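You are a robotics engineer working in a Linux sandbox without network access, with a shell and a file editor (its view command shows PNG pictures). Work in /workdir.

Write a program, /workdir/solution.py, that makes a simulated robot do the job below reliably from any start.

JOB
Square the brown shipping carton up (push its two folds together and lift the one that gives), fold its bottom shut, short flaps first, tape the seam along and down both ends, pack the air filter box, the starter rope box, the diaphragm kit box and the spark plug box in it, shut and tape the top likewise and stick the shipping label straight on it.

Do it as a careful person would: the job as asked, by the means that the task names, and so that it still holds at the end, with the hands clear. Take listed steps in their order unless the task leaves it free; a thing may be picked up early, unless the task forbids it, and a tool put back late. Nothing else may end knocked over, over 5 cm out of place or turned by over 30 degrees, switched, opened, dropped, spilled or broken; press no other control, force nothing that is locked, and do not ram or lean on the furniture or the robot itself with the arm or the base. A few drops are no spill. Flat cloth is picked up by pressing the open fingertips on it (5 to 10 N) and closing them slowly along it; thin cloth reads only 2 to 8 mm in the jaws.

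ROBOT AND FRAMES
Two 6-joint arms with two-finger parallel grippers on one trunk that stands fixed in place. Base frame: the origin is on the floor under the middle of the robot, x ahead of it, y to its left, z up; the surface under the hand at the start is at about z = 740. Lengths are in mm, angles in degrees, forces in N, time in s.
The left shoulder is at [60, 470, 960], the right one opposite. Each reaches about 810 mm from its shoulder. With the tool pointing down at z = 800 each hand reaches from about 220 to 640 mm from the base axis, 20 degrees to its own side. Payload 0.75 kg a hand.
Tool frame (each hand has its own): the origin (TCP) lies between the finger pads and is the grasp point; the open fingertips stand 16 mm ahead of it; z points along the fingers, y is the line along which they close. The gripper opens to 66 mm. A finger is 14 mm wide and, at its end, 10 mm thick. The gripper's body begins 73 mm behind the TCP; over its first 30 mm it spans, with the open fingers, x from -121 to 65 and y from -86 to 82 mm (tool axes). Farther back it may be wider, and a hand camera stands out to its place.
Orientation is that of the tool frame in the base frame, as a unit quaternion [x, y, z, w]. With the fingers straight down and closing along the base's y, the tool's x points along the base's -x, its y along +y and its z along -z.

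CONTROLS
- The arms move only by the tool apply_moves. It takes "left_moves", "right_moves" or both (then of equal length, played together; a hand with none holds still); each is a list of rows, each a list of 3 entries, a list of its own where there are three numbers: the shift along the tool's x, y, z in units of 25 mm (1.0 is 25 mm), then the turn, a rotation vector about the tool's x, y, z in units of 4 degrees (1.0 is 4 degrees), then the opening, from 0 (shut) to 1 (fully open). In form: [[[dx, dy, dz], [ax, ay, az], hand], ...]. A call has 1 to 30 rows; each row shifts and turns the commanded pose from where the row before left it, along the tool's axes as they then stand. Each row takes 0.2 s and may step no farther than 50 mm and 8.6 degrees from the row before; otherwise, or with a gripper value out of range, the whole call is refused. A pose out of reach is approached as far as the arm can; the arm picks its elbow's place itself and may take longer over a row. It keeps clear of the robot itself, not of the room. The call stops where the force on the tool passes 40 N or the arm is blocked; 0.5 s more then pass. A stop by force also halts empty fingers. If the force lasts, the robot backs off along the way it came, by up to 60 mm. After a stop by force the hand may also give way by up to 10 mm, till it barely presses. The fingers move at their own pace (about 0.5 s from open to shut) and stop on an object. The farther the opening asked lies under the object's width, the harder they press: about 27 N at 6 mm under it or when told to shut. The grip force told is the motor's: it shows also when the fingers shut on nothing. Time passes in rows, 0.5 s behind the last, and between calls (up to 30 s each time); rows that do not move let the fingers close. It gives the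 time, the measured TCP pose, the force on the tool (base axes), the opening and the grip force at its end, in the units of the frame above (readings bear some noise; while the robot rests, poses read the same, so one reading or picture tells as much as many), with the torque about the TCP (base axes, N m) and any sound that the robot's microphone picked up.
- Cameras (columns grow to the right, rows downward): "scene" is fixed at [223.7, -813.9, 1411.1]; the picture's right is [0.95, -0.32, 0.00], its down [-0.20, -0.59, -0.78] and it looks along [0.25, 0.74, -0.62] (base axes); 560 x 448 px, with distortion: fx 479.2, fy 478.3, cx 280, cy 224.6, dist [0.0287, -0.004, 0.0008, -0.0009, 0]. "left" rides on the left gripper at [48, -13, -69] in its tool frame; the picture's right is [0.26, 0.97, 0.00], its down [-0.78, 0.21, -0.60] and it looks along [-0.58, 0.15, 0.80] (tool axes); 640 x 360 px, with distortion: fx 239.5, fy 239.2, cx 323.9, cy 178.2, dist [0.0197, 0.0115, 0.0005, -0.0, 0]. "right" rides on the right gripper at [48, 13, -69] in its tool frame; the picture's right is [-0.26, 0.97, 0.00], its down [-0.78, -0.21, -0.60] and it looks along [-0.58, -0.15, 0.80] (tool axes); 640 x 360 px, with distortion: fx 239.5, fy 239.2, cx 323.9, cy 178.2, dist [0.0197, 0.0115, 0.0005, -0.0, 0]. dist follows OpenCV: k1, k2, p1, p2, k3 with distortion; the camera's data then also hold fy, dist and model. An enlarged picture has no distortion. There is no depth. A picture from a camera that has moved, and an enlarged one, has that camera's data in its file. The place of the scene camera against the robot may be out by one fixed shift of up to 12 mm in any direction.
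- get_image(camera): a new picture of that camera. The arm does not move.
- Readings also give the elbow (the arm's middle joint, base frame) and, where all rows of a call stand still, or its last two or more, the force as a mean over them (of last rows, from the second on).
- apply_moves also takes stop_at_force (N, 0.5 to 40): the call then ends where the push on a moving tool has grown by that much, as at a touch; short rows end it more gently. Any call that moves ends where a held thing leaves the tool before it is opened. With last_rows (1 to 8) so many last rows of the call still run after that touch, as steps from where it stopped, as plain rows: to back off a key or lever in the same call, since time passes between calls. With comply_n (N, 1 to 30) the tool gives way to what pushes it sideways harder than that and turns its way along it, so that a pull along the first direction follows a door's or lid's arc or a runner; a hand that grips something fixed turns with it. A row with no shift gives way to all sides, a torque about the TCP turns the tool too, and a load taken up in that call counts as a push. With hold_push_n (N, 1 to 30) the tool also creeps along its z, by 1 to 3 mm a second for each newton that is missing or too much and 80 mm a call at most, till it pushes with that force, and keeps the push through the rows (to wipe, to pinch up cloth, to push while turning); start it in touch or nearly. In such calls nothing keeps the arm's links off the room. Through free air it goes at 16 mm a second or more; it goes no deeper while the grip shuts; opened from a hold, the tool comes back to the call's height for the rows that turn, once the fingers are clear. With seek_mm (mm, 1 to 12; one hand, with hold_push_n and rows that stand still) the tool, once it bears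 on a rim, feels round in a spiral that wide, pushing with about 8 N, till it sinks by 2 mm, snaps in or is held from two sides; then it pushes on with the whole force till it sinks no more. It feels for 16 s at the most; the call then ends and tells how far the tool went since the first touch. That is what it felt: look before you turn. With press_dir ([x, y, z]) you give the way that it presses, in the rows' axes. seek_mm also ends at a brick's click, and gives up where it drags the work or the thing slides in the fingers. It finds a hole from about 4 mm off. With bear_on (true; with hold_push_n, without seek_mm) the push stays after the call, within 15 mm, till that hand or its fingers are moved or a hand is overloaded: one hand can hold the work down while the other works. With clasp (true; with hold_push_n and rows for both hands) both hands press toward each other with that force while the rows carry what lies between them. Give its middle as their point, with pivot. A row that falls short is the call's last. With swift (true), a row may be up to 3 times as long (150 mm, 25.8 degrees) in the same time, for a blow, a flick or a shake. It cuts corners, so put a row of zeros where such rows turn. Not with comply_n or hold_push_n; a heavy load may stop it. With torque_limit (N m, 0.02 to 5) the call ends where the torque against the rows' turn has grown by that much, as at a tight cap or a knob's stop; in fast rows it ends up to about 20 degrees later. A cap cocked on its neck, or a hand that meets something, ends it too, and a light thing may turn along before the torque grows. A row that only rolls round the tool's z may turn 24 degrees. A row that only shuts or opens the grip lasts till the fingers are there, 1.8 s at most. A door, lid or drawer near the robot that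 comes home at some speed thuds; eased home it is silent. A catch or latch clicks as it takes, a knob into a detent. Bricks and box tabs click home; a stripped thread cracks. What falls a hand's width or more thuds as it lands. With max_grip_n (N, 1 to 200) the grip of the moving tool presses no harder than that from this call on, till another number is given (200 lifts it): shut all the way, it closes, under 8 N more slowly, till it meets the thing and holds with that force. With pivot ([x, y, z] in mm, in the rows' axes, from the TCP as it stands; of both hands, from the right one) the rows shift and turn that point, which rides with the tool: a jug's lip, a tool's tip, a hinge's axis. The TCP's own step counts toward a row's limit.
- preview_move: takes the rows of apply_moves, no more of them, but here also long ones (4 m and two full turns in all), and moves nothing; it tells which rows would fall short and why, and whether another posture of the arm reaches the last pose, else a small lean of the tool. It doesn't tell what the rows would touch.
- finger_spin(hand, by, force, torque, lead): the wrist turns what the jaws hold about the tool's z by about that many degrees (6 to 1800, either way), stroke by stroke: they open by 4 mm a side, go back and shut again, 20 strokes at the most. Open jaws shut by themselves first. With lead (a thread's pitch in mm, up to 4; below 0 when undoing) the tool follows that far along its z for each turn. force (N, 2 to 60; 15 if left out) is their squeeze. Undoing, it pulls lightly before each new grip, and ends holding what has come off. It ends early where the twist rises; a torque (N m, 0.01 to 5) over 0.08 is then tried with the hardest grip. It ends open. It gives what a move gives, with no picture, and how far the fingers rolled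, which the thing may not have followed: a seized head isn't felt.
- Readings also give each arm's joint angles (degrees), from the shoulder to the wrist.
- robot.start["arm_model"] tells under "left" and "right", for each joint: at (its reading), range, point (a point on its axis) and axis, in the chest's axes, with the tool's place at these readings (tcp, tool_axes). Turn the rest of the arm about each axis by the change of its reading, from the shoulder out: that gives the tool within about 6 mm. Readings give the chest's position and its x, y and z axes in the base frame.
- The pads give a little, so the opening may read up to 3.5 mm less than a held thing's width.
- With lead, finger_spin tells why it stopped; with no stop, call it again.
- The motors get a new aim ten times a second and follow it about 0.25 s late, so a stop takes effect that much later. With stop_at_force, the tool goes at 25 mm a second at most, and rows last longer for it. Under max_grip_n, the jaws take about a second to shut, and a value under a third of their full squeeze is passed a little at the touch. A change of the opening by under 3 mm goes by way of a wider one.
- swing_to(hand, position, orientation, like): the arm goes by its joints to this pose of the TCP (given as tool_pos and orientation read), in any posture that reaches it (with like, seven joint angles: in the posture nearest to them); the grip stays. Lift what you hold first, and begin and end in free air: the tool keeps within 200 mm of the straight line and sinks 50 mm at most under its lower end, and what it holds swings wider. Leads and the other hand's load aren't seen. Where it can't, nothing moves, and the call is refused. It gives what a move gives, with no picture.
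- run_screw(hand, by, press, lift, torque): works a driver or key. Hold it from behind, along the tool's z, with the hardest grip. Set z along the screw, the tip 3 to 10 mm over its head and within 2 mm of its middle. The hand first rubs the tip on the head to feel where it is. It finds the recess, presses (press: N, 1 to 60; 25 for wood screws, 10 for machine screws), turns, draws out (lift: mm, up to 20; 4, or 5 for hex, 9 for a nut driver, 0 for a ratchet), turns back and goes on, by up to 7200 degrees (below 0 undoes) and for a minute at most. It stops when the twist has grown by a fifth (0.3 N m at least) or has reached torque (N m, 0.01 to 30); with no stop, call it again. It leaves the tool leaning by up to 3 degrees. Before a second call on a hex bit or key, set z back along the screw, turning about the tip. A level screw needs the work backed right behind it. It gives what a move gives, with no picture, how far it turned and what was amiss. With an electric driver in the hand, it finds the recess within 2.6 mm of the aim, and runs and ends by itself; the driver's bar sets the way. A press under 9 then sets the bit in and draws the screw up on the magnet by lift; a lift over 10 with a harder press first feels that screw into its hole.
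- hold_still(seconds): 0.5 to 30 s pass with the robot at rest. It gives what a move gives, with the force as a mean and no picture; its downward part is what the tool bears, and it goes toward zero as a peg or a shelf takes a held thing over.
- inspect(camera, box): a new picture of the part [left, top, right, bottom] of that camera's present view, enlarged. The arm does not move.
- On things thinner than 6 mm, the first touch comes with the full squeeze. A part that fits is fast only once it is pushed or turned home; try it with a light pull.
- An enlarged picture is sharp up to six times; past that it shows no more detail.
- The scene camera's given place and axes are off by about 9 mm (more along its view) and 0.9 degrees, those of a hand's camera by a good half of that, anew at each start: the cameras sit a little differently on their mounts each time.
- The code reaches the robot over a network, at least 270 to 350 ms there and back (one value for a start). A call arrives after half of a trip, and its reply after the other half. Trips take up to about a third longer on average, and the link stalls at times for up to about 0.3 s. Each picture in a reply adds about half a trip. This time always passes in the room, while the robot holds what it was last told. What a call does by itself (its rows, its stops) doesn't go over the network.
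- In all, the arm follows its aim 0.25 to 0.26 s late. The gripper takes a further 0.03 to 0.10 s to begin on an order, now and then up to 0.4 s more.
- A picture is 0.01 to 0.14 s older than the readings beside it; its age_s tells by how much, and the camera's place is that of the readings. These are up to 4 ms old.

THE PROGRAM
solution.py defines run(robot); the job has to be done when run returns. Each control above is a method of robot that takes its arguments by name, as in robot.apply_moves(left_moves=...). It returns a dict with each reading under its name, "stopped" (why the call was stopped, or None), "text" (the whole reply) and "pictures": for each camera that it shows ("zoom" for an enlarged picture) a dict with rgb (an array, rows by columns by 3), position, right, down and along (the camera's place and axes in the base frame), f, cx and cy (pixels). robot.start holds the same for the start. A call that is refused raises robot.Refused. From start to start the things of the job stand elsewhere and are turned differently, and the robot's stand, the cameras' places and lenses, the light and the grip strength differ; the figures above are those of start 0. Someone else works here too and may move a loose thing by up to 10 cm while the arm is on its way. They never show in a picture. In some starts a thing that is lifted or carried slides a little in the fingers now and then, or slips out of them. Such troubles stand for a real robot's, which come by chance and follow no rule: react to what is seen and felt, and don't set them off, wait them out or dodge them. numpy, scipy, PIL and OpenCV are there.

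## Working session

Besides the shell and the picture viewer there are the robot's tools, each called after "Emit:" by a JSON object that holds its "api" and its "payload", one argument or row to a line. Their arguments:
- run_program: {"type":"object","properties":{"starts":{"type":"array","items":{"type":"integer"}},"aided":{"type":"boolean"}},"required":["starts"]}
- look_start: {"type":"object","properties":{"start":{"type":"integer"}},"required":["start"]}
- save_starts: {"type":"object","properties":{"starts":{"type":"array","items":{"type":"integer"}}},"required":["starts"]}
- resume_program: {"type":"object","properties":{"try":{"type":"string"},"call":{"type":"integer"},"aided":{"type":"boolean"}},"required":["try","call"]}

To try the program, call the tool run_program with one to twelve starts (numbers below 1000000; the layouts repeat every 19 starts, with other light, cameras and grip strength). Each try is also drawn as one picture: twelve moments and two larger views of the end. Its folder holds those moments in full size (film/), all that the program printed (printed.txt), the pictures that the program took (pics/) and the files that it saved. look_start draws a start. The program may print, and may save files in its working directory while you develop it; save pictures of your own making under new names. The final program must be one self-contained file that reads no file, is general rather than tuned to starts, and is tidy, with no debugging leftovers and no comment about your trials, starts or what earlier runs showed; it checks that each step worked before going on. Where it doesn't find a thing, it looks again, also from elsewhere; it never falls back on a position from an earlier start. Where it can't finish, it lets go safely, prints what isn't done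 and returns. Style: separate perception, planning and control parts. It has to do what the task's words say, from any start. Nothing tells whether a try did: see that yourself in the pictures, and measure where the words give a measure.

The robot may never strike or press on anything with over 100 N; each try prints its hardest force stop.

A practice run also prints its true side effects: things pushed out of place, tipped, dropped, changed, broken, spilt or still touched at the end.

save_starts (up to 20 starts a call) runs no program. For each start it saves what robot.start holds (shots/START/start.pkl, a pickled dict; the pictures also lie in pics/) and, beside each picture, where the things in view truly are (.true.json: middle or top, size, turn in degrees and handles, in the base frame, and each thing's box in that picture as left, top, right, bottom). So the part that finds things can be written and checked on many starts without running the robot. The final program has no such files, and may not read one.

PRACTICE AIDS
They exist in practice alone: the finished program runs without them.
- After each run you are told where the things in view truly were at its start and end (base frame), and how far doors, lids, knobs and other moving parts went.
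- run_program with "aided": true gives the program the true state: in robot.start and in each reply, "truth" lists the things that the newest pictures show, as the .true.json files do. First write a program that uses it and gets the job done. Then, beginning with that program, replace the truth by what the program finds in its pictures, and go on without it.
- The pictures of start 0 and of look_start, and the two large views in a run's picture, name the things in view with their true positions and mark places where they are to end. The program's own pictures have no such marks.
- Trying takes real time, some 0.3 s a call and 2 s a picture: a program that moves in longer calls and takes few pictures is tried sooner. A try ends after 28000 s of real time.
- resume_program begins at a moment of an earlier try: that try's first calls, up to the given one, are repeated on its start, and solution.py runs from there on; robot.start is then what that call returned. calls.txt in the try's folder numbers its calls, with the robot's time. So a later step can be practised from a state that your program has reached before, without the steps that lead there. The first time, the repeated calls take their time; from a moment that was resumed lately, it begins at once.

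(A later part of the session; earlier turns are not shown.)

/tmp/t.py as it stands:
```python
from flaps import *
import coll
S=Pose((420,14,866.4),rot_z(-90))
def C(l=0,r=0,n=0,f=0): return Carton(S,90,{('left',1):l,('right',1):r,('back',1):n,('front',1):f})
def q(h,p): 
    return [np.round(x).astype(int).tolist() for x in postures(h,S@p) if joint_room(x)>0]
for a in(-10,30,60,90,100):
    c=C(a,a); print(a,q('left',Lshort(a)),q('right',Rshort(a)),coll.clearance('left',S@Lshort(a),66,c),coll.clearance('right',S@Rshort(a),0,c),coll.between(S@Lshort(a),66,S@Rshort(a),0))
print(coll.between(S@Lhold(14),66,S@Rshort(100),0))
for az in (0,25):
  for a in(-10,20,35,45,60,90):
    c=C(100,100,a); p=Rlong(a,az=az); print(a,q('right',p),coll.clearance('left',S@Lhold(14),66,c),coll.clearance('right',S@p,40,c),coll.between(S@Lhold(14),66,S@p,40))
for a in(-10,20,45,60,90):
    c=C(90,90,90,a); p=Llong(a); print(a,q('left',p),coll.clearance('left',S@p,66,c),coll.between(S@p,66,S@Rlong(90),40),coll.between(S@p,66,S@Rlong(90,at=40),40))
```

```bash
cd /workdir; cat dev/h.py dev/flaps.py dev/coll.py dev/t.py dev/lay.py dev/dry.py
```

```text
"""development harness"""
import pickle,os,sys,time,glob
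import numpy as np
np.set_printoptions(precision=1,suppress=True,linewidth=200)
import lib
from lib import *
class Counted:
    def __init__(s,robot,n=0):
        s._r=robot; s.heard=[]; s.n=n; s.start=robot.start; s.Refused=robot.Refused; s.truth={}; s._t(robot.start); s.log=open('log.txt','a')
    def _t(s,r):
        for t in r.get('truth',[]) or []: s.truth[t['name'].replace('brown shipping carton ','').replace('brown shipping ','')]=t
        s.fresh={t['name'].replace('brown shipping carton ','').replace('brown shipping ','') for t in r.get('truth',[]) or []}
    def __getattr__(s,k):
        f=getattr(s._r,k)
        def g(**kw):
            s.n+=1; r=f(**kw); s._t(r)
            if 'left_tool_pos' in r:
                o={a:b for a,b in kw.items() if not a.endswith('_moves')}
                s.log.write(f"#{s.n} {k} {o} rows={[len(kw[a]) for a in kw if a.endswith('_moves')]} t={r['t']} L{r['left_tool_pos']} F{r['left_contact_force']} w{r['left_width']} R{r['right_tool_pos']} F{r['right_contact_force']} w{r['right_width']} stop={r['stopped']}\n")
                extra=[l for l in r['text'].split('\n') if not l.startswith(('left_','right_','chest','t:','truth')) and l.strip() and 'joints allow' not in l]
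                if any('out of reach' in l for l in extra): print('SHORT',s.n,[l for l in extra if 'out of reach' in l][0][-110:])
                s.heard+=[f'{s.n}:'+l[7:] for l in extra if l.startswith('heard')]
                if extra: s.log.write('   '+' | '.join(extra)[:600]+'\n')
            else: s.log.write(f"#{s.n} {k} {kw}\n")
            s.log.flush()
            return r
        return g
def checkpoint(rig,name,**state):
    rig.wait(0.5); rb=rig.robot; rig.robot=None; rep=rig.reply; rig.reply=None
    pickle.dump(dict(rig=rig,n=rb.n,t=rep['t'],state=state,truth=rb.truth),open(f'ck_{name}.pkl','wb')); rig.robot=rb; rig.reply=rep
    print('CK',name,os.path.basename(os.getcwd()),'call',rb.n,'t',rep['t'])
def begin(robot,name='*'):
    """fresh rig, or that of the checkpoint that matches the resumed moment"""
    if robot.start['t']<0.01: return Rig(Counted(robot)),None
    st=os.path.basename(os.getcwd()).split('_')[1]
    for f in sorted(glob.glob(f'/workdir/runs/*_{st}*/ck_{name}.pkl'),reverse=True):
        d=pickle.load(open(f,'rb'))
        if abs(d['t']-robot.start['t'])<40 and all(np.abs(d['rig'].arms[h].read.pos-robot.start[h+'_tool_pos']).max()<4.0 for h in HANDS):
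            rig=d['rig']
            for a in rig.arms.values():
                for k,v in vars(Arm(a.hand,robot.start)).items(): a.__dict__.setdefault(k,v)
            rig.robot=Counted(robot,d['n']); rig.robot.truth={**d['truth'],**rig.robot.truth}; rig.take(robot.start); print('resumed',f[14:]); return rig,d['state']
    raise SystemExit(f"no checkpoint at t={robot.start['t']}")
def keep(name,view,rig=None):
    sm=view.smooth; view.smooth=None
    if rig: view.truth={k:rig.robot.truth[k] for k in rig.robot.fresh}
    pickle.dump(view,open(name+'.view','wb')); view.smooth=sm; return view
def load(f):
    v=pickle.load(open(f,'rb')); v.smooth=cv2.GaussianBlur(v.rgb.astype(np.float32),(0,0),0.6); return v
def show(rig,tag='',hs=HANDS):
    for h in hs:
        a=rig.arms[h]; print(f"{tag} t={rig.reply['t']} {h[0]} p{a.pose.pos} d{a.pose.pos-a.goal.pos} r{rotvec_of(a.pose.rot@a.goal.rot.T)} F{a.force} w{a.width}",rig.reply['stopped'] or '')
def angles(rig):
    T=rig.robot.truth; o=[]
    for k in ('right wall','left wall','back wall'):
        if k in rig.robot.fresh: o.append(f"{k[0]}W={T[k]['now']:.0f}")
    for e in ('bottom','top'):
        o.append(e[0].upper()+'['+' '.join(f"{s[0]}{T[f'{s} {e} flap']['now']:.0f}" for s in ('left','right','front','back') if f'{s} {e} flap' in rig.robot.fresh)+']')
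    c=T.get('carton')
    if c: o.append(f"c{[int(v) for v in c['centre']]} y{c['yaw']:.0f} t{c['tilt']}"+('' if 'carton' in rig.robot.fresh else '?'))
    return ' '.join(o)
def go(rig,hand,q,floor=900,**kw):
    if isinstance(q,Pose):
        p=q; q=rig.arms[hand].solve(p)
        if q is None: raise Failure(f'unreachable {hand} {p.pos}')
    return rig.play({hand:overhead_track(rig.arms[hand],q,floor)},**kw)
def tip(p,R): return Pose(p,R).advanced(-TIP)
def rest(rig,*hs,floor=960): rig.play({h:overhead_track(rig.arms[h],rest_posture(h),floor) for h in hs or HANDS})
def zoom(rig,hand,v,p,half=53):
    c=v.project(p); c=np.clip(c,(half,half*9/16),(640-half,360-half*9/16)); return rig.look(hand,[c[0]-half,c[1]-half*9/16,c[0]+half,c[1]+half*9/16])
def gun_truth(rig):
    g=rig.robot.truth['red tape gun']; return g
def true_carton(rig,look=True):
    """carton from truth: any walls in view"""
    if look: rig.look('scene')
    T=rig.robot.truth; fr=rig.robot.fresh; pts=[]
    names={'front':'carton','left':'left wall','right':'right wall','back':'back wall'}
    th=[(180-T[n]['now'] if w=='back' else T[n]['now']) for w,n in names.items() if n in fr and w!='front']
    flaps={(w,e):T[f'{w} {en} flap']['now'] for w in WALLS for e,en in((BOTTOM,'bottom'),(TOP,'top')) if f'{w} {en} flap' in T}
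    c=Carton(Pose(),np.mean(th) if th else 90,flaps); Pn=c.panels()
    for w,n in names.items():
        if n in fr: pts.append((Pn[w][0].pos,T[n]['centre']))
        for e,en in((BOTTOM,'bottom'),(TOP,'top')):
            n=f'{w} {en} flap'
            if n in fr: pts+= [(Pn[w,e][0].pos,T[n]['centre']),(c.flap(w,e).pos,T[n]['pivot'])]
    A,B=np.array(pts,float).transpose(1,0,2); R=Rotation.align_vectors(B-B.mean(0),A-A.mean(0))[0].as_matrix()
    c.pose=Pose(B.mean(0)-R@A.mean(0),R); c.rms=np.abs(c.pose@A-B).max(); return c
def tell(c):
    R=c.pose.rot; return f"K{c.pose.pos} yaw{c.pose.yaw:.1f} Z{np.round(R[:,2]*57.3)} th{c.corner:.0f} "+' '.join(f"{'BT'[e>0]}[{' '.join(f'{w[0]}{c.flaps[w,e]:.0f}' for w in WALLS)}]" for e in(BOTTOM,TOP))
def heard(rig):
    h,rig.robot.heard=rig.robot.heard,[]; return ' '.join(h)
from h import *
X,Y=vec(1,0,0),vec(0,1,0)
def standing(c):
    """frame in the carton's middle: x to the right, y away, z up"""
    yaw=wrap(c.pose.yaw+90,180)-90
    return Pose(c.pose.pos,rot_z(yaw))
def on_flap(out,a,r,off=CARD/2,side=0):
    short=abs(out[0])>0
    d,z=(HALF_LENGTH+CARD/2,SHORT_HINGE) if short else (HALF_WIDTH+CARD/2,LONG_HINGE)
    return out*(d-r*sind(a)+off*cosd(a))+UP*(z+r*cosd(a)+off*sind(a))+side*(Y if short else X)
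def leaning(way,lean,x): return axes_from(way*sind(lean)-UP*cosd(lean),x=x)
HOLD=leaning(X,16,-Y)
def Lshort(a,up=0):
    return tip(on_flap(-X,a,np.interp(a,(0,60,90),(60,62,66)),side=34)+HOLD[:,1]*np.sign(HOLD[0,1])*34+up*UP,HOLD)
def Lhold(depth): return tip(vec(7,34,SHORT_HINGE-depth),HOLD)
def Rshort(a,up=0):
    return tip(on_flap(X,a,np.interp(a,(0,45,100),(62,56,42)),4,side=-5)+up*UP,leaning(-X,46,-X))
def Rlong(a,up=0,lean=40,at=15,sx=1):
    R=leaning(Y,lean,sx*X); upper=R[:,1]*np.sign(R[2,1])
    return tip(on_flap(-Y,a,np.interp(a,(0,30,60,90),(66,60,50,48)),np.interp(a,(0,50),(5.5,2)),side=at)+up*UP-33*upper,R)
def Llong(a,up=0,lean=46,at=-25,op=30):
    return tip(on_flap(Y,a,np.interp(a,(0,45,90),(64,62,76.75-op/2-2)),np.interp(a,(0,90),(2,4)),side=at)-Y*np.interp(a,(0,90),(op/2,op/2+2))+up*UP,leaning(X,lean,X))
GRIP=Pose((-50,-17,-10),POINTING_DOWN)
ROLLER=GRIP.inv()@vec(141.5,-51,0)
TOPZ,ENDX=LONG_HINGE+CARD/2,HALF_LENGTH+CARD
def gun(x,z,alpha,y=0):
    """tool pose in the standing frame: roller's axis at (x,y,z); travel toward -x"""
    R=axes_from(-Y,x=-UP*cosd(alpha)+X*sind(alpha))
    return Pose((x,y,z),R)@Pose((-141.5,51,0))@GRIP
from lib import *
def boxpts(x0,x1,y0,y1,z0,z1,d=6):
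    g=[np.linspace(a,b,max(2,int(abs(b-a)/d)+2)) for a,b in((x0,x1),(y0,y1),(z0,z1))]
    P=np.array(np.meshgrid(*g,indexing='ij')).reshape(3,-1).T
    on=np.zeros(len(P),bool)
    for k in range(3): on|=(P[:,k]==g[k][0])|(P[:,k]==g[k][-1])
    return P[on]
def gripper(hand,opening):
    s=SIDE[hand]; P={}
    F=[]
    for z in np.arange(16,-74,-4.):
        hw=min(4+(16-z)*25/56,29); th=min(5+(16-z)*18/56,22)
        for sg in(1,-1):
            F+=[(x,sg*(opening/2+y),z) for x in np.linspace(-hw,hw,7) for y in(0,th)]
    F=np.array(F); P['tip']=F[F[:,2]>5]; P['finger']=F[F[:,2]<=5]
    P['rail']=boxpts(-23,23,-80,80,-73,-98); P['cam']=boxpts(40,68,-13*s-18,-13*s+18,-66,-95)
    P['d405']=boxpts(-70,-121,-22,22,-100,-145); P['motor']=boxpts(-45,25,-25,25,-98,-200)
    return P
def dist_box(P,pose,half):
    q=np.abs(pose.inv()@P)-half; return np.linalg.norm(np.maximum(q,0),axis=1)+np.minimum(q.max(1),0)
def clearance(hand,pose,opening,carton=None,extra={},skip=('tip',)):
    best=(1e9,)
    for n,P in gripper(hand,opening).items():
        if n in skip: continue
        W=pose@P; best=min(best,(round(W[:,2].min()-TABLE,1),n,'table'))
        for k,(p,h) in {**(carton.panels() if carton else {}),**extra}.items(): best=min(best,(round(dist_box(W,p,h).min(),1),n,str(k)))
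    return best
def between(pl,ol,pr,orr):
    from scipy.spatial import cKDTree
    A=np.concatenate([pl@P for P in gripper('left',ol).values()]); B=np.concatenate([pr@P for P in gripper('right',orr).values()])
    return round(cKDTree(A).query(B)[0].min(),1)
from scipy.spatial import cKDTree
def tube(a,b,r,d=14):
    a,b=np.array(a,float),np.array(b,float); R=axes_from(b-a,x=(0.3,0.5,0.8)); n=int(np.linalg.norm(b-a)/d)+2
    ring=np.array([(r*cosd(t),r*sind(t),0) for t in np.arange(0,360,360/max(8,int(6.3*r/d)))])@R.T
    return (np.linspace(a,b,n)[:,None]+ring).reshape(-1,3)
_G={}
def grip_pts(hand,op):
    k=hand,round(op)
    if k not in _G: _G[k]=np.concatenate(list(gripper(hand,op).values()))[::2]
    return _G[k]
def arm_cloud(hand,q,op):
    e,w,t=arm_points(hand,q)
    return np.concatenate([t@grip_pts(hand,op),tube(shoulder(hand),e,45),tube(e,w,36),tube(w,t@vec(0,0,-150),38)])
GUNP=np.concatenate([boxpts(-153.5,-23.5,-28,-6,-15,15),tube((35.5,8.5,-29),(35.5,8.5,29),55,8),boxpts(-25,140,-55,30,-29,-26,10),tube((141.5,-51,-29),(141.5,-51,25),12,6),tube((35.5,8.5,28),(35.5,8.5,29),30,8)])
def gap(A,B): return cKDTree(A).query(B,distance_upper_bound=150)[0].min()
from flaps import *
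import flaps,coll
def grip(psi,x): return Pose((x,-17,-10),rot_y(-psi)@POINTING_DOWN)
def gunp(x,z,al): return Pose((x,0,z),axes_from(-Y,x=-UP*cosd(al)+X*sind(al)))@Pose((-141.5,51,0))
def hold2(x,az,lean,roll=0,y=55):
    way=rot_z(az)@(-Y); return tip(vec(x,y,TOPZ),leaning(way,lean,way)@rot_z(roll))
def ev(P,th,psi,gx,ae,h2,verbose=False):
    out=[]
    for zc in (866.5,792.6):
        S=on_table(*P,th,zc); G=grip(psi,gx); q=vec(45,8,130,-100,75,0); qs=[]
        path=[(ENDX+12,TOPZ-52,-35),(ENDX+12,TOPZ,-35),(ENDX,TOPZ+12,-15),(40,TOPZ+12,0),(-40,TOPZ+12,10),(-ENDX,TOPZ+12,25),(-ENDX-12,TOPZ,ae),(-ENDX-12,TOPZ-52,ae)]
        for p in path:
            q=inverse('right',S@gunp(*p)@G,q,-60)
            if q is None: return 'right unreachable',p
            qs.append(q)
        W=np.array([arm_points('right',q)[1] for q in qs])
        env=min(w[0]-np.interp(w[2],(870,900,940,980),(170,155,128,60)) for w in W)
        ql=inverse('left',S@hold2(*h2),vec(30,30,60,60,60,90),0)
        if ql is None: return 'left unreachable'
        L=coll.arm_cloud('left',ql,0)
        cl=[min(coll.gap(L,S@gunp(*p)@coll.GUNP),coll.gap(L,coll.arm_cloud('right',q,22))) for p,q in zip(path[3:],qs[3:])]
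        out.append(f"reach{np.linalg.norm(W-shoulder('right'),axis=1).max():.0f} env{env:.0f} room{min(map(joint_room,qs)):.0f} J5min{min(abs(q[4]) for q in qs):.0f} L{np.linalg.norm(arm_points('left',ql)[1]-shoulder('left')):.0f} cl{np.round(cl)}")
        if verbose: print(np.round(qs),ql)
    return ' | '.join(out)
if __name__=='__main__':
  print(grip(-12,-58).advanced(-200).pos)
  for P,th in(((415,-45),-70),((420,-35),-65),((430,-30),-60),((405,-60),-75)):
    for psi,gx,ae in((0,-50,52),(-12,-58,58)):
        for h2 in((-10,30,45),(-10,45,45)): print(P,th,psi,h2,ev(P,th,psi,gx,ae,h2))
  ev((415,-45),-70,-12,-58,58,(-10,30,45),True)
import json,glob,cv2,numpy as np
from lib import *
def things(k):
    T={}
    for f in glob.glob(f'/workdir/shots/{k}/pics/*.true.json'):
        for t in json.load(open(f))['things']: T[t['name'].replace('brown shipping carton ','').replace('brown shipping ','')]=t
    return T
if __name__=='__main__':
    S=0.33; W,H=int(1150*S),int(800*S); im=np.full((H*5,W*4,3),255,np.uint8)
    for k in range(19):
        T=things(k); o=np.array([(k%4)*W,(k//4)*H])
        def px(p): p=np.atleast_2d(p); return (np.c_[(520-p[:,1]),(900-p[:,0])]*S+o).astype(np.int32)
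        def rect(P,x0,x1,y0,y1,c,fill=True):
            q=px(P@np.array([(x0,y0,0),(x1,y0,0),(x1,y1,0),(x0,y1,0)])); (cv2.fillPoly(im,[q],c) if fill else cv2.polylines(im,[q],True,c))
        for x in range(200,900,100): cv2.line(im,tuple(px((x,520))[0]),tuple(px((x,-620))[0]),(225,225,225) if x!=400 else (160,160,160))
        for y in range(-600,600,100): cv2.line(im,tuple(px((150,y))[0]),tuple(px((850,y))[0]),(225,225,225) if y else (160,160,160))
        for n,c in (('carton',(120,170,210)),('air filter box',(200,90,30)),('starter rope box',(40,140,40)),('diaphragm kit box',(40,40,200)),('spark plug box',(0,200,230)),('shipping label',(90,90,90)),('red tape gun',(0,90,255)),('carton leaflet',(200,0,200))):
            if n not in T: continue
            t=T[n]; P=on_table(*t['centre'][:2],t['yaw']); s=t['size']
            if n=='carton': rect(P,-110,260,-127,127,c); rect(P,-110,110,-51,51,(0,0,0),False)
            elif n=='shipping label': rect(P,-60,60,-33,85,c); rect(P,-38,38,-57,57,(200,200,200))
            else: rect(P,-s[0]/2,s[0]/2,-s[1]/2,s[1]/2,c,n not in('red tape gun','carton leaflet'))
        cv2.putText(im,str(k),tuple(o+(5,20)),0,.6,(0,0,0),2)
        print(k,{n[:6]:[int(v) for v in T[n]['centre'][:2]]+[int(T[n]['yaw'])] for n in ('carton','shipping label','red tape gun','carton leaflet') if n in T})
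    cv2.imwrite('/workdir/v/a.png',im)
"""kinematic dry run: python3 dry.py RUNDIR CKNAME"""
import sys,os,runpy,collections
from h import *
import h
class Mock:
    class Refused(Exception): pass
    def __init__(s,rig,t,truth):
        s.cmd={k:rig.arms[k].ordered for k in HANDS}; s.q={k:rig.arms[k].joints for k in HANDS}; s.w={k:rig.arms[k].width for k in HANDS}; s.t=t
        s.pic=pickle.load(open('/workdir/shots/14/start.pkl','rb'))['pictures']; s.truth=list(truth.values()); s.start=s.reply()
        for k in HANDS: s.start[k+'_tool_pos']=rig.arms[k].read.pos.tolist()
    def reply(s):
        r=dict(t=round(s.t,1),stopped=None,text='',truth=s.truth)
        for k in HANDS:
            q=inverse(k,s.cmd[k],s.q[k],-1); assert q is not None,(k,s.cmd[k].pos); s.q[k]=q
            elbow,wrist,tool=arm_points(k,q)
            q=q-SAG*sum(joint_torques(k,q,p,w*UP)*(np.arange(6)<c) for p,w,c in((elbow,.8,2),(wrist,1,3),(tool.pos,.7,6))); p=forward(k,q)
            r.update({k+'_tool_pos':p.pos.round(1).tolist(),k+'_orientation':Rotation.from_matrix(p.rot).as_quat(),k+'_joint angles':np.insert(q,2,0),k+'_contact_force':[0,0,0],k+'_moment':[0,0,0],k+'_width':s.w[k],k+'_finger_force':0})
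        return r
    def apply_moves(s,**kw):
        for k in HANDS:
            for d,a,g in kw.get(k+'_moves',[]): s.cmd[k]=s.cmd[k]@Pose(np.array(d)*25,rot_of(np.array(a)*4)); s.w[k]=g*66; s.reply()
        s.t+=.8+.2*max(len(kw.get(k+'_moves',[])) for k in HANDS); return s.reply()
    def swing_to(s,**kw): return s.reply()
    def hold_still(s,seconds): s.t+=seconds; return s.reply()
    def preview_move(s,**kw): return dict(text='')
    def get_image(s,camera): return dict(pictures={camera:s.pic[camera]},truth=s.truth)
    def inspect(s,camera,box): return s.get_image(camera)
run,name=sys.argv[1:3]; d=pickle.load(open(f'/workdir/runs/{run}/ck_{name}.pkl','rb'))
w='/tmp/dry/000_'+run.split('_')[1]; os.makedirs(w,exist_ok=True); os.chdir(w); h.DRY=True
m=Mock(d['rig'],d['t'],d['truth']); runpy.run_path('/workdir/solution.py')['run'](m); print('dry ok, t',round(m.t-d['t']),'call',d['n'])
```

```bash
cd /workdir; cat src/b_camera.py
```

```text
# ======================================================================================
# Perception: cameras and their calibration
# ======================================================================================

class View:
    """One picture with its camera; the camera's axes are right, down and along."""

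    def __init__(self, picture):
        self.rgb = np.asarray(picture["rgb"])
        u, _, vt = np.linalg.svd(np.column_stack([picture[k] for k in ("right", "down", "along")]))
        self.pose = self.told = Pose(picture["position"], u @ vt)
        self.focal = vec(picture["f"], picture.get("fy", picture["f"]))
        self.centre = vec(picture["cx"], picture["cy"]) - 0.5
        self.dist = np.array(picture.get("dist", np.zeros(5)), float)
        self.smooth = cv2.GaussianBlur(self.rgb.astype(np.float32), (0, 0), 0.6)
        self.size = vec(self.rgb.shape[1], self.rgb.shape[0])

    def project(self, points, pose=None):
        pose = pose or self.pose
        local = (np.asarray(points, float) - pose.pos) @ pose.rot
        depth = np.maximum(local[..., 2], 1.0)
        x, y = local[..., 0] / depth, local[..., 1] / depth
        k1, k2, p1, p2 = self.dist[:4]
        r2 = np.minimum(x * x + y * y, 4.0)
        radial = 1 + k1 * r2 + k2 * r2 * r2
        x, y = x * radial + 2 * p1 * x * y + p2 * (r2 + 2 * x * x), y * radial + p1 * (r2 + 2 * y * y) + 2 * p2 * x * y
        return np.stack([x, y], -1) * self.focal + self.centre

    def rays(self, pixels, pose=None):
        """Directions of sight through the pixels."""
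        flat = (np.asarray(pixels, float).reshape(-1, 1, 2) - self.centre) / self.focal
        flat = cv2.undistortPoints(flat, np.eye(3), self.dist).reshape(-1, 2)
        return np.c_[flat, np.ones(len(flat))] @ (pose or self.pose).rot.T

    def on_level(self, pixels, z, pose=None):
        """Where the pixels lie if they are at height z."""
        pose = pose or self.pose
        rays = self.rays(pixels, pose)
        return pose.pos + rays * ((z - pose.pos[2]) / np.minimum(rays[:, 2:], -1e-3))

    def shows(self, pixels, border=3):
        return ((pixels >= border) & (pixels < self.size - 1 - border)).all(-1)


def sample(image, pixels):
    """The image's values at these (column, row) places."""
    if image.ndim == 3:
        return np.stack([sample(image[..., k], pixels) for k in range(image.shape[2])], -1)
    return map_coordinates(image, [pixels[..., 1], pixels[..., 0]], order=1, mode="nearest")


def grown(mask, by):
    """The mask grown by so many pixels, or shrunk if that is negative."""
    kernel = cv2.getStructuringElement(cv2.MORPH_ELLIPSE, (2 * abs(by) + 1,) * 2)
    return (cv2.dilate if by > 0 else cv2.erode)(mask.astype(np.uint8), kernel) > 0


def blobs(mask, least):
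    """The connected parts of a mask that have at least so many pixels, largest first."""
    count, labels, stats, _ = cv2.connectedComponentsWithStats(mask.astype(np.uint8), connectivity=4)
    order = sorted(range(1, count), key=lambda k: -stats[k, cv2.CC_STAT_AREA])
    return [labels == k for k in order if stats[k, cv2.CC_STAT_AREA] >= least]


def outline_of(mask):
    contours, _ = cv2.findContours(mask.astype(np.uint8), cv2.RETR_EXTERNAL, cv2.CHAIN_APPROX_NONE)
    return np.concatenate(contours).reshape(-1, 2).astype(float)


def pixels_of(mask):
    return np.argwhere(mask)[:, ::-1].astype(float)


def softened(residuals, scale):
    """Residuals whose squares make the Cauchy loss, so that stray ones count little."""
    return np.sign(residuals) * np.sqrt(np.log1p((residuals / scale) ** 2))


def robot_mask(view):
    """The robot's own parts, which are dark and grey."""
    top, low = view.smooth.max(2), view.smooth.min(2)
    return grown(grown((top < 85) & (top - low < 8 + 0.12 * top), -3), 3)


def card_mask(view):
    red, green, blue = np.moveaxis(view.smooth, 2, 0)
    return (red > 1.07 * green) & (red < 1.55 * green) & (green > 1.1 * blue) & (green < 2.1 * blue) & (red > 45)


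class Calibration:
    """How an arm and its camera truly lie against their readings."""

    SPREAD = vec(1, 0.6, 0.4, 3, 1.5, 3, 5, 5, 5, 0.5, 0.5, 0.5, 2.5, 2.5, 1)

    def __init__(self, hand, values=np.zeros(15)):
        self.hand, self.values = hand, np.array(values)
        self.joint_zero, self.base_shift = self.values[:6], self.values[12:]
        self.mount_shift, self.mount_turn = self.values[6:9], rot_of(self.values[9:12])

    def tool(self, read, q):
        """The tool's true pose, from its read pose and joint angles."""
        slip = forward(self.hand, q + self.joint_zero) @ forward(self.hand, q).inv()
        return (slip @ read).shifted(self.base_shift)

    def camera(self, told, read, q):
        mount = read.inv() @ told
        return self.tool(read, q) @ Pose(mount.pos + self.mount_shift, self.mount_turn @ mount.rot)


# The flat carton, in axes at the middle of its lower long wall: x toward the fold that
# rises, y toward the top flaps.
FLAT_LEFT, FLAT_RIGHT, FLAT_HALF_WIDTH, FLAT_TOP = -110.5, 260.5, 127.0, 12.3
FLAT_MIDDLE = (FLAT_LEFT + FLAT_RIGHT) / 2


def flat_edges(spacing=7.0):
    """Points on the flat carton's outline, with their outward directions and the layer they are on."""
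    def slope(x):
        return 6.9 + (x + 110) * 0.036

    edges = [((-111, -44, 6.9), (-111, 44, 6.9), (-1, 0, 0), 0), ((261, -47, FLAT_TOP), (261, 47, FLAT_TOP), (1, 0, 0), 0)]
    for s in (1, -1):
        edges += [((-104, 127 * s, 3), (34, 127 * s, 3), (0, s, 0), 1),
                  ((-104, 123.2 * s, slope(-104)), (34, 123.2 * s, slope(34)), (0, s, 0), 2),
                  ((46, 127 * s, FLAT_TOP), (254, 127 * s, FLAT_TOP), (0, s, 0), 0),
                  ((-108, 54 * s, 6.9), (-108, 120 * s, 6.9), (-1, 0, 0), 0),
                  ((258, 54 * s, FLAT_TOP), (258, 124 * s, FLAT_TOP), (1, 0, 0), 0)]
    rows = [np.r_[point, out, layer] for a, b, out, layer in edges
            for point in np.linspace(a, b, int(np.linalg.norm(np.subtract(a, b)) / spacing) + 1)]
    rows = np.array(rows)
    return rows[:, :3], rows[:, 3:6], rows[:, 6]


def flat_blob(view, near=None):
    """The flat carton's pixels: the card-coloured patch of the right size on the table."""
    best, best_area = None, 25e3
    for blob in blobs(grown(grown(card_mask(view), 2), -4), 1500):
        points = view.on_level(outline_of(blob), TABLE + 10)[:, :2].astype(np.float32)
        middle, sides, _ = cv2.minAreaRect(points)
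        area = cv2.contourArea(cv2.convexHull(points))
        off = np.hypot(*np.subtract(middle, (400, -70) if near is None else near[:2]))
        if off < 260 and max(sides) < 480 and min(sides) < 350 and area > best_area:
            best, best_area = grown(blob, 2), area
    return best


def flat_rim(view, blob):
    """The blob's outline where it is the carton's own, not a finger's or the picture's."""
    rim = outline_of(blob)[::3]
    return rim[view.shows(rim) & (sample(grown(robot_mask(view), 6).astype(np.float32), rim) == 0)]


def off_flat_outline(points, flat):
    local = np.abs((flat.inv() @ points)[:, :2] - (FLAT_MIDDLE, 0)) - ((FLAT_RIGHT - FLAT_LEFT) / 2 - 2, FLAT_HALF_WIDTH)
    return np.linalg.norm(np.maximum(local, 0), axis=1) + np.minimum(local.max(1), 0)


def find_flat(view):
    """The flat carton's pose from one picture, or None. Its slots tell which end is which."""
    blob = flat_blob(view)
    if blob is None:
        return None
    points = view.on_level(flat_rim(view, blob), TABLE + 10)
    middle = view.on_level(pixels_of(blob)[::7], TABLE + 10).mean(0)

    def pose(x):
        return on_table(x[0], x[1], x[2]) @ Pose((-FLAT_MIDDLE, 0, 0))

    fits = [least_squares(lambda x: softened(off_flat_outline(points, pose(x)), 12), (middle[0], middle[1], yaw))
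            for yaw in range(-180, 0, 30)]
    x = min(fits, key=lambda fit: fit.cost).x
    own = robot_mask(view).astype(np.float32)

    def slot_depth(flat):
        grid = np.array([[(40 + dx, s * y, 11) for dx in np.arange(-30, 31)] for s in (1, -1) for y in range(65, 115, 6)])
        pixels = view.project(flat @ grid)
        red = sample(view.smooth[..., 0], pixels)
        clear = (sample(own, pixels).max(1) == 0) & view.shows(pixels).all(1)
        return np.median((np.median(red, 1) - red.min(1))[clear]) if clear.any() else 25.0

    return max((pose(x), pose(x + (0, 0, 180))), key=slot_depth)


def card_edges(view, camera, points, outward, reach):
    """Near each outline point, where bright card ends: the pixels, their normals, and which were found."""
    pixels = view.project(points, camera)
    along = view.project(points + np.cross(outward, UP), camera) - pixels
    normal = np.c_[along[:, 1], -along[:, 0]] / np.linalg.norm(along, axis=1)[:, None]
    normal *= np.sign(((view.project(points + outward, camera) - pixels) * normal).sum(1))[:, None]
    steps = np.arange(-reach, reach + 0.01, 0.25)
    probes, out = pixels[:, None] + steps[:, None] * normal[:, None], normal[:, None]
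    red, card = view.smooth[..., 0], card_mask(view).astype(np.float32)
    drop = sample(red, probes - 0.8 * out) - sample(red, probes + 0.8 * out)
    drop *= (sample(card, probes - 2.5 * out) > 0.5) & (sample(card, probes + 8 * out) < 0.5)
    peak = drop.argmax(1)
    weight = np.maximum(drop - 0.6 * drop.max(1, keepdims=True), 0) * (np.abs(steps - steps[peak, None]) <= 1.5)
    found = pixels + normal * ((weight @ steps) / (weight.sum(1) + 1e-6))[:, None]
    good = (drop.max(1) > 15) & (peak > 0) & (peak < len(steps) - 1) & view.shows(found)
    return found, normal, good & (sample(grown(robot_mask(view), 5).astype(np.float32), found) == 0)


def flat_matches(view, camera, flat, reach):
    """Outline points (in the carton's axes) that this picture shows, with their pixels and normals."""
    points, outward, layer = flat_edges()
    lower, upper = (view.project(flat @ points[layer == k], camera) for k in (1, 2))
    out = view.project(flat @ (points + outward)[layer == 2], camera) - upper
    use = layer == 0
    use[layer == 1] = ((lower - upper) * out).sum(1) > 0
    use[layer == 2] = ~use[layer == 1]
    found, normal, good = card_edges(view, camera, flat @ points[use], outward[use] @ flat.rot.T, reach)
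    return points[use][good], found[good], normal[good]


def calibrate(views, flat):
    """Both arms' calibrations and the flat carton's pose, fitted to the hands' pictures of it.

    Also gives, for each picture, the part of its outline points that the fit meets within a pixel.
    """
    rims = [(view, flat_blob(view, flat @ (FLAT_MIDDLE, 0, 0))) for view in views]
    rims = [(view, flat_rim(view, blob)) for view, blob in rims if blob is not None]
    start = np.r_[np.zeros(30), flat.pos[:2], flat.yaw]
    spread = np.r_[Calibration.SPREAD, Calibration.SPREAD, 100, 100, 30]

    def unpack(x):
        arms = {hand: Calibration(hand, x[15 * k:15 * k + 15]) for k, hand in enumerate(HANDS)}
        return arms, on_table(*x[30:])

    def camera(arms, view):
        return arms[view.hand].camera(view.told, view.read, view.joints)

    def rough(x, scale):
        arms, flat = unpack(x)
        off = [off_flat_outline(view.on_level(rim[::2], TABLE + 10, camera(arms, view)), flat) for view, rim in rims]
        return np.r_[0.3 * softened(np.concatenate(off), scale), (x - start) / spread]

    def misses(x, matches):
        arms, flat = unpack(x)
        return [((view.project(flat @ points, camera(arms, view)) - found) * normal).sum(1)
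                for view, (points, found, normal) in zip(views, matches)]

    def fine(x, matches, scale):
        return np.r_[0.5 * softened(np.concatenate(misses(x, matches)), scale), (x - start) / spread]

    x = start
    for scale in (20, 5):
        x = least_squares(rough, x, args=(scale,), x_scale=spread, max_nfev=8).x
    for reach, scale in ((7, 1.5), (3, 0.5), (2, 0.4)):
        arms, flat = unpack(x)
        matches = [flat_matches(view, camera(arms, view), flat, reach) for view in views]
        x = least_squares(fine, x, args=(matches, scale), x_scale=spread, max_nfev=6).x
    return (*unpack(x), [float((np.abs(miss) < 1).sum()) / len(flat_edges()[0]) for miss in misses(x, matches)])
```

```bash
cd /workdir; for r in 008_start14 025_start14 027_start14 028_start14 032_start14 033_start14 034_start14; do echo "=== $r"; cat runs/$r/solution.py; done
```

```text
=== 008_start14
import sys; sys.path.insert(0,'/workdir/dev')
from h import *
def go(rig,hand,q,floor=900,**kw):
    return rig.play({hand:overhead_track(rig.arms[hand],q,floor)},**kw)
def run(robot):
    rig,st=begin(robot)
    rig.play({h:overhead_track(rig.arms[h],rest_posture(h),960) for h in HANDS}); show(rig,'rest')
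    a=rig.right; flat=None
    for az in (0,30,-30):
        m=vec(400,-70,TABLE); go(rig,'right',inverse('right',looking_at('right',m,420,bearing(m-shoulder('right'))+az,65)))
        flat=find_flat(keep('find',rig.look('right')))
        if flat: break
    print(flat.pos,flat.yaw); views=[]
    for h in ('right','left'):
        for q in calibration_postures(rig.arms[h],flat@(FLAT_MIDDLE,0,5)):
            go(rig,h,q,880); views.append(keep(f'c{len(views)}',rig.look(h))); print(rig.arms[h].error(),end='')
        go(rig,h,rest_posture(h),900)
    t=time.process_time(); arms,flat,fit=calibrate(views,flat); print('\n',time.process_time()-t,flat.pos,flat.yaw,np.array(fit))
    for h in HANDS: rig.arms[h].set_calibration(arms[h]); print(arms[h].values)
    rig.look('scene')
    checkpoint(rig,'cal',flat=flat)
    # gripper silhouette
    k=0
    for roll in (0,90):
        P=Pose((380,-60,900),POINTING_DOWN@rot_z(roll))
        go(rig,'right',rig.right.solve(P)); rig.settle('right'); show(rig,'sil',['right'])
        go(rig,'left',rig.left.solve(looking_at('left',vec(380,-60,960),300,-90,5,0)))
        v=rig.look('left'); v.other=rig.right.pose; keep(f's{k}',v); k+=1
=== 025_start14
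import sys; sys.path.insert(0,'/workdir/dev')
from h import *
def run(robot):
    rig,st=begin(robot,'cal'); F=st['flat']; OP=45
    for h in HANDS: rig.anchor(h)
    rig.look('scene')
    for name,to in (('spark plug box',(420,490)),('air filter box',(310,460)),('starter rope box',(540,450))):
        t=rig.robot.truth[name]; top=740+t['size'][2]
        yaw=wrap(t['yaw']+20,180)-20
        P=Pose((*t['centre'][:2],top-2),rot_z(yaw)@POINTING_DOWN); Q=Pose((*to,top-2),POINTING_DOWN)
        go(rig,'left',P.shifted(UP*45),800,openings={'left':66}); rig.settle('left'); rig.move('left',P,step=15); w=rig.grip('left',0,4)
        rig.move('left',P.shifted(UP*50),Q.shifted(UP*50),Q.shifted(UP*10)); rig.move('left',Q,step=10); print(name,w,rig.left.width,rig.left.force,rig.left.pose.pos-Q.pos)
        rig.grip('left',66); rig.move('left',Q.shifted(UP*50))
    E,U=vec(0,OP/2,TIP),vec(0,-OP/2-10,TIP)
    def onwall(s,th,r,off): return vec(s*110+r*cosd(th)+s*off*sind(th),0,3.5+r*sind(th)-s*off*cosd(th))
    def L(th,back=0):
        p=np.interp(th,(0,10,55,120),(68,68,35,28)); R=axes_from((cosd(p),0,-sind(p)),x=(0,-1,0))
        if th<=55: return F@Pose((-112-back,0,10*cosd(p)+1),R)@Pose(-E)
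        return F@Pose(onwall(-1,th,61,3.5+back),R)@Pose(-U)
    def R(th,back=0):
        lean=np.interp(th,(16,70),(30,70)); Q=axes_from((-sind(lean),0,-cosd(lean)),x=(1,0,0))
        r=np.interp(th,(0,20,50),(155,153,138)); off=np.interp(th,(0,20,50,90,120),(-1,2,8,6,4.5))
        return F@tip(onwall(1,th,r,off+back),Q)
    def squeeze(th,f):
        d=F.rot@unit((220+150*cosd(th),0,150*sind(th))); rig.left.push=(E if th<=55 else U,f*d*(1,1,0)); rig.right.push=(vec(0,0,TIP),-f*d)
    out=F.rot@vec(9,0,0)
    go(rig,'left',L(0,10).shifted(UP*50),820,openings={'left':OP}); go(rig,'right',R(0).shifted(UP*50+2*out),850); rig.settle(*HANDS)
    rig.move_both(L(0,10),R(0).shifted(out),step=15); rig.settle(*HANDS); rig.move_both(L(0),R(0),step=5)
    checkpoint(rig,'near2',flat=F)
    rig.look('scene')
    for f in (10,22):
        squeeze(0,f); rig.play({h:[rig.arms[h].aim]*2 for h in HANDS})
    def both(ths,back=0):
        rig.follow({'left':[L(t,back) for t in ths],'right':[R(t,back) for t in ths]})
        print(ths[-1],F.inv()@(rig.left.pose@U),F.inv()@(rig.right.pose@vec(0,0,TIP)),rig.left.force,rig.right.force,angles(rig)[:6],angles(rig)[-24:])
    last=0
    for th,f in ((8,22),(16,14),(30,8),(44,5),(56,4),(88,4),(120,4)):
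        squeeze(th,f); both(list(range(last+4,th,4))+[th]); last=th
    for top in (120,130,140):
        squeeze(top,4)
        if top>120: both(list(range(70,top+1,5)))
        rig.left.push=rig.right.push=None
        both(list(range(top-5,69,-5))); print('rest',tell(true_carton(rig)))
        if rig.robot.truth['back wall']['now']<93: break
    both([70],25)
    checkpoint(rig,'sq',flat=F)
=== 027_start14
import sys; sys.path.insert(0,'/workdir/dev')
from h import *
def run(robot):
    rig,st=begin(robot,'near2'); F=st['flat']; OP=45
    E,U,T=vec(0,OP/2,TIP),vec(0,-OP/2-6,TIP),vec(0,0,TIP)
    def onwall(s,th,r,off): return vec(s*110+r*cosd(th)+s*off*sind(th),0,3.5+r*sind(th)-s*off*cosd(th))
    def L(th,back=0):
        p=np.interp(th,(0,16,55,135),(68,64,35,24)); R=axes_from((cosd(p),0,-sind(p)),x=(0,-1,0))
        if th<=55: return F@Pose((-112-back,0,np.interp(th,(16,55),(3,8))),R)@Pose(-E)
        return F@Pose(onwall(-1,th,np.interp(th,(55,135),(58,66)),3.5+back),R)@Pose(-U)
    def R(th,back=0,lean=25):
        lean=np.interp(th,(16,70),(lean,70)); Q=axes_from((-sind(lean),0,-cosd(lean)),x=(1,0,0))
        r=np.interp(th,(0,20,50),(152,152,138)); off=np.interp(th,(0,20,50,90,120),(2,4,7,5.5,4.5))
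        return F@tip(onwall(1,th,r,off)+(back*vec(sind(th),0,-cosd(th)) if th>30 else vec(back,0,0)),Q)
    def squeeze(th,f,dl=0,dr=0):
        d=F.rot@unit((220+150*cosd(th),0,150*sind(th))); rig.left.push=(E if th<=55 else U,f*d*(1,1,0)-dl*UP); rig.right.push=(T,-f*d-dr*UP)
    def stt():
        a,b=F.inv()@(rig.left.pose@E),F.inv()@(rig.right.pose@T); return f"{a[[0,2]]}{b[[0,2]]} d{np.linalg.norm(a-b):.1f} {angles(rig)[:6]} {angles(rig)[-3:]}"
    rig.look('scene')
    for lean,f in ((25,12),(25,8),(18,16),(32,16),(25,18)):
        squeeze(0,0,4,3); rig.move_both(L(0,6),R(0,6,lean))
        squeeze(0,f/2,5,3); rig.move_both(L(0),R(0,0,lean)); squeeze(0,f,5,2); rig.play({h:[rig.arms[h].aim]*2 for h in HANDS}); s=stt()
        squeeze(12,f,5); rig.move_both(L(12),R(12,0,lean),step=7); print(lean,f,s,'|',stt())
        if f==18: break
        squeeze(0,4,4); rig.move_both(L(0),R(2,0,lean),step=7)
    def both(ths,back=0):
        rig.follow({'left':[L(t,back) for t in ths],'right':[R(t,back) for t in ths]})
        print(ths[-1],F.inv()@(rig.left.pose@U),F.inv()@(rig.right.pose@T),rig.left.force,rig.right.force,angles(rig)[:6],angles(rig)[-24:])
    last=12
    for th,f,dl in ((20,14,5),(32,8,4),(44,5,2),(56,4,0),(88,4,0),(120,4,0)):
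        squeeze(th,f,dl); both(list(range(last+4,th,4))+[th]); last=th
    for top in (120,130,140):
        squeeze(top,4)
        if top>120: both(list(range(70,top+1,5)))
        rig.left.push=rig.right.push=None
        both(list(range(top-5,69,-5))); c=true_carton(rig); print('rest',tell(c))
        if c.corner>87: break
    both([70],25)
    checkpoint(rig,'sq',flat=F)
=== 028_start14
import sys; sys.path.insert(0,'/workdir/dev')
from h import *
def run(robot):
    rig,st=begin(robot,'sq'); F=st['flat']; OP=45
    F=on_table(413,52,-90)
    E,U,T=vec(0,OP/2,TIP),vec(0,-OP/2-6,TIP),vec(0,0,TIP)
    def onwall(s,th,r,off): return vec(s*110+r*cosd(th)+s*off*sind(th),0,3.5+r*sind(th)-s*off*cosd(th))
    def L(th,back=0):
        p=np.interp(th,(0,16,55,135),(68,64,35,26)); R=axes_from((cosd(p),0,-sind(p)),x=(0,-1,0))
        return F@Pose(onwall(-1,th,np.interp(th,(55,135),(58,70)),3.5+back),R)@Pose(-U)
    def R(th,back=0,lean=25):
        lean=np.interp(th,(16,70),(lean,70)); Q=axes_from((-sind(lean),0,-cosd(lean)),x=(1,0,0))
        r=np.interp(th,(0,20,50),(152,152,138)); off=np.interp(th,(0,20,50,90,120),(2,4,7,5.5,4.5))
        return F@tip(onwall(1,th,r,off+back),Q)
    def squeeze(th,f,dl=0,dr=0):
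        d=F.rot@unit((220+150*cosd(th),0,150*sind(th))); rig.left.push=(E if th<=55 else U,f*d*(1,1,0)-dl*UP); rig.right.push=(T,-f*d-dr*UP)
    def both(ths,back=0):
        rig.follow({'left':[L(t,back) for t in ths],'right':[R(t,back) for t in ths]})
    rig.look('scene'); both([73])
    for dwell in (0,5,20):
        squeeze(125,4); both(list(range(75,126,5))); 
        if dwell: rig.wait(dwell)
        print(dwell,rig.left.force,rig.right.force,angles(rig)[:6],angles(rig)[-24:])
        rig.left.push=rig.right.push=None
        both(list(range(123,94,-3))); rig.follow({'left':[L(95,b) for b in np.arange(1,16)],'right':[R(95,b) for b in np.arange(1,16)*3]}); c=true_carton(rig); print('rest',tell(c))
        rig.wait(10); c=true_carton(rig); print('rest',tell(c))
        if dwell<20: F=on_table(413,rig.robot.truth['carton']['centre'][1],-90); both([80],3)
    checkpoint(rig,'sq2',flat=F)
    # flip
    def clasp(hand,K,back=0,at=35):
        s=SIDE[hand]; return K@tip((-s*(113.5+back),-at,0),axes_from((s,0,0),x=(0,1,0)))
    K=c.pose
    rig.move_both(clasp('left',K,25),clasp('right',K,25),openings={'left':40,'right':40}); rig.settle(*HANDS)
    rig.move_both(clasp('left',K,2),clasp('right',K,2),step=10)
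    def press(K,f):
        for h in HANDS: rig.arms[h].push=(T,SIDE[h]*f*K.rot[:,0])
    press(K,12); rig.move_both(clasp('left',K),clasp('right',K)); print('clasp',tell(true_carton(rig)),rig.left.force,rig.right.force)
    G=Pose((420,10,740+127+2),rot_z(-90)@rot_x(180))
    path=line(K,K.shifted(UP*85),G.shifted(UP*30),G.shifted(UP*8),step=20,turn=6)
    rig.follow({h:[clasp(h,k) for k in path] for h in HANDS}); print('air',tell(true_carton(rig)),rig.left.force,rig.right.force); show(rig)
    rig.move_both(clasp('left',G),clasp('right',G),step=4); print('down',tell(true_carton(rig)))
    press(G,0); rig.move_both(clasp('left',G,3),clasp('right',G,3)); rig.left.push=rig.right.push=None
    rig.move_both(clasp('left',G,30),clasp('right',G,30),step=10); print('free',tell(true_carton(rig)))
    checkpoint(rig,'up',flat=F)
=== 032_start14
import sys; sys.path.insert(0,'/workdir/dev')
from flaps import *
def run(robot):
    rig,st=begin(robot,'up'); F=st['flat']; T=vec(0,0,TIP)
    def see(tag):
        c=true_carton(rig); print(tag,tell(c),rig.left.force,rig.right.force,rig.reply['stopped'] or ''); return standing(c)
    S=see('start')
    def mv(h,*ps,**k): return rig.move(h,*[S@p for p in ps],**k)
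    def arc(h,f,angs,**k): return rig.follow({h:[S@f(a,**k) for a in angs]})
    near={'left':vec(40,30,60,10,80,40),'right':vec(31,14,97,45,54,99)}
    rig.play({h:overhead_track(rig.arms[h],rig.arms[h].solve(S@f(-15,35),near[h]),1020) for h,f in(('left',Lshort),('right',Rshort))},{'left':66,'right':0})
    rig.settle(*HANDS); rig.move_both(S@Lshort(-15),S@Rshort(-15),step=15)
    rig.follow({'left':[S@Lshort(a) for a in range(-5,106,10)],'right':[S@Rshort(a) for a in range(-5,106,10)]})
    mv('left',Lhold(18),step=5)
    mv('right',Rshort(105,20).shifted(X*20),Rshort(100,70).shifted(X*110),step=15); S=see('right off')
    mv('right',Rshort(100,110).shifted(vec(110,-20,0))); rig.swing({'right':rig.right.solve(S@Rlong(-15).shifted(vec(60,-50,40)),vec(70,30,70,-39,70,0))},{'right':66}); mv('right',Rlong(-15).shifted(-Y*30),Rlong(-15)); print(rig.right.aim)
    for angs in((-8,0,8,15,22,30),(38,45,55,65),(75,85,90)):
        a=angs[-1]; rig.right.push=(T,5*S.rot@vec(0,cosd(a-10),-sind(a-10)))
        arc('right',Rlong,angs); see(f'near {a}')
    rig.right.push=(T,-12*UP); arc('right',Rlong,[90]); see('pressed')
    mv('left',Lhold(-20),Lhold(-70).shifted(-X*40),Lhold(-100).shifted(-X*90),step=15); S=see('left off')
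    checkpoint(rig,'near',flat=F,S=S)
    mv('left',Llong(-15,50),opening=36); mv('left',Llong(-15),step=15); print(rig.left.aim)
    for angs in((-8,0,8,15,22,30),(38,45,55,65),(75,85,90)):
        a=angs[-1]; rig.left.push=(T,5*S.rot@vec(0,-cosd(a-10),-sind(a-10)))
        arc('left',Llong,angs,op=36); see(f'far {a}')
    rig.left.push=(T,-16*UP); arc('left',Llong,[90],op=36); see('pressed')
    rig.right.push=None; mv('right',Rlong(90,10).shifted(-Y*10),Rlong(90,60).shifted(-Y*50),step=15); S=see('right off'); show(rig)
    checkpoint(rig,'shut',flat=F,S=S)
=== 033_start14
import sys; sys.path.insert(0,'/workdir/dev')
from flaps import *
def run(robot):
    rig,st=begin(robot,'near'); F=st['flat']; T=vec(0,0,TIP); S=st['S']
    def see(tag):
        c=true_carton(rig); print(tag,tell(c),rig.left.force,rig.right.force,rig.reply['stopped'] or ''); return standing(c)
    def mv(h,*ps,**k): return rig.move(h,*[S@p for p in ps],**k)
    def arc(h,f,angs,**k): return rig.follow({h:[S@f(a,**k) for a in angs]})
    mv('left',Llong(-15,40,op=36).shifted(-X*40),opening=36); mv('left',Llong(-15,op=36).shifted(-X*40),Llong(-15,op=36),step=15); print(rig.left.aim)
    for angs in((-8,0,8,15,22,30),(38,45,55,65),(75,85,90)):
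        a=angs[-1]; rig.left.push=(T,5*S.rot@vec(0,-cosd(a-10),-sind(a-10)))
        arc('left',Llong,angs,op=36); see(f'far {a}')
    rig.left.push=(T,-16*UP); arc('left',Llong,[90],op=36); see('pressed')
    rig.right.push=None; mv('right',Rlong(90,10).shifted(-Y*10),Rlong(90,60).shifted(-Y*50),step=15); S=see('right off'); show(rig)
    checkpoint(rig,'shut',flat=F,S=S)
=== 034_start14
import sys; sys.path.insert(0,'/workdir/dev')
from flaps import *
def run(robot):
    rig,st=begin(robot,'shut'); F=st['flat']; T=vec(0,0,TIP); S=st['S']; a=rig.right
    def see(tag):
        c=true_carton(rig); g=gun_truth(rig); print(tag,tell(c)[:52],a.force,'roller',S.inv()@(a.pose@ROLLER),'gunc',a.pose.inv()@g['centre'] if 'red tape gun' in rig.robot.fresh else '',[k for k in rig.robot.fresh if 'tape' in k and 'gun' not in k],rig.reply['stopped'] or ''); return standing(c)
    def mv(h,*ps,**k): return rig.move(h,*[S@p for p in ps],**k)
    G=on_table(449,-346,10,769)
    mv('right',Rlong(90,90).shifted(vec(130,-60,0)))
    go(rig,'right',a.solve((G@GRIP).shifted(UP*70),vec(0,0,90,0,80,0)),900); rig.settle('right')
    rig.move('right',G@GRIP,step=15); print('w',rig.grip('right',0,5))
    a.carry=(GRIP.inv()@vec(30,0,0),4.5*UP)
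    rig.move('right',(G@GRIP).shifted(UP*40),step=10); rig.move('right',(G@GRIP).shifted(UP*200),step=25)
    mv('right',gun(ENDX+60,TOPZ-30,-55)); print(a.aim); mv('right',gun(ENDX+30,TOPZ-55,-55)); rig.settle('right'); see('ready'); keep('ready',rig.look('right'),rig)
    checkpoint(rig,'gunready',flat=F,S=S)
    W=(GRIP.inv()@vec(30,0,0),4.5*UP)
    def press(n,f):
        # weight and roller force as one wrench is not available: roller force only, weight by trim
        a.push=(ROLLER,-f*(S.rot@n))
    a.push=None; mv('right',gun(ENDX+12,TOPZ-55,-55),step=6); see('touch')
    press(X,8); mv('right',gun(ENDX+12,TOPZ-55,-55)); see('press')
    mv('right',gun(ENDX+12,TOPZ-25,-55),step=5); see('up'); keep('up',rig.look('right'),rig)
    mv('right',gun(ENDX+12,TOPZ,-50),step=5); see('up')
    for b,al in((30,-40),(60,-20),(90,0)):
        n=X*cosd(b)+UP*sind(b); press(n,8); mv('right',gun(ENDX+12*n[0],TOPZ+12*n[2],al),turn=4)
    see('corner')
    mv('right',gun(50,TOPZ+12,10),step=5); see('top'); keep('top',rig.look('right'),rig); rig.look('left')
    checkpoint(rig,'taped1',flat=F,S=S)
```

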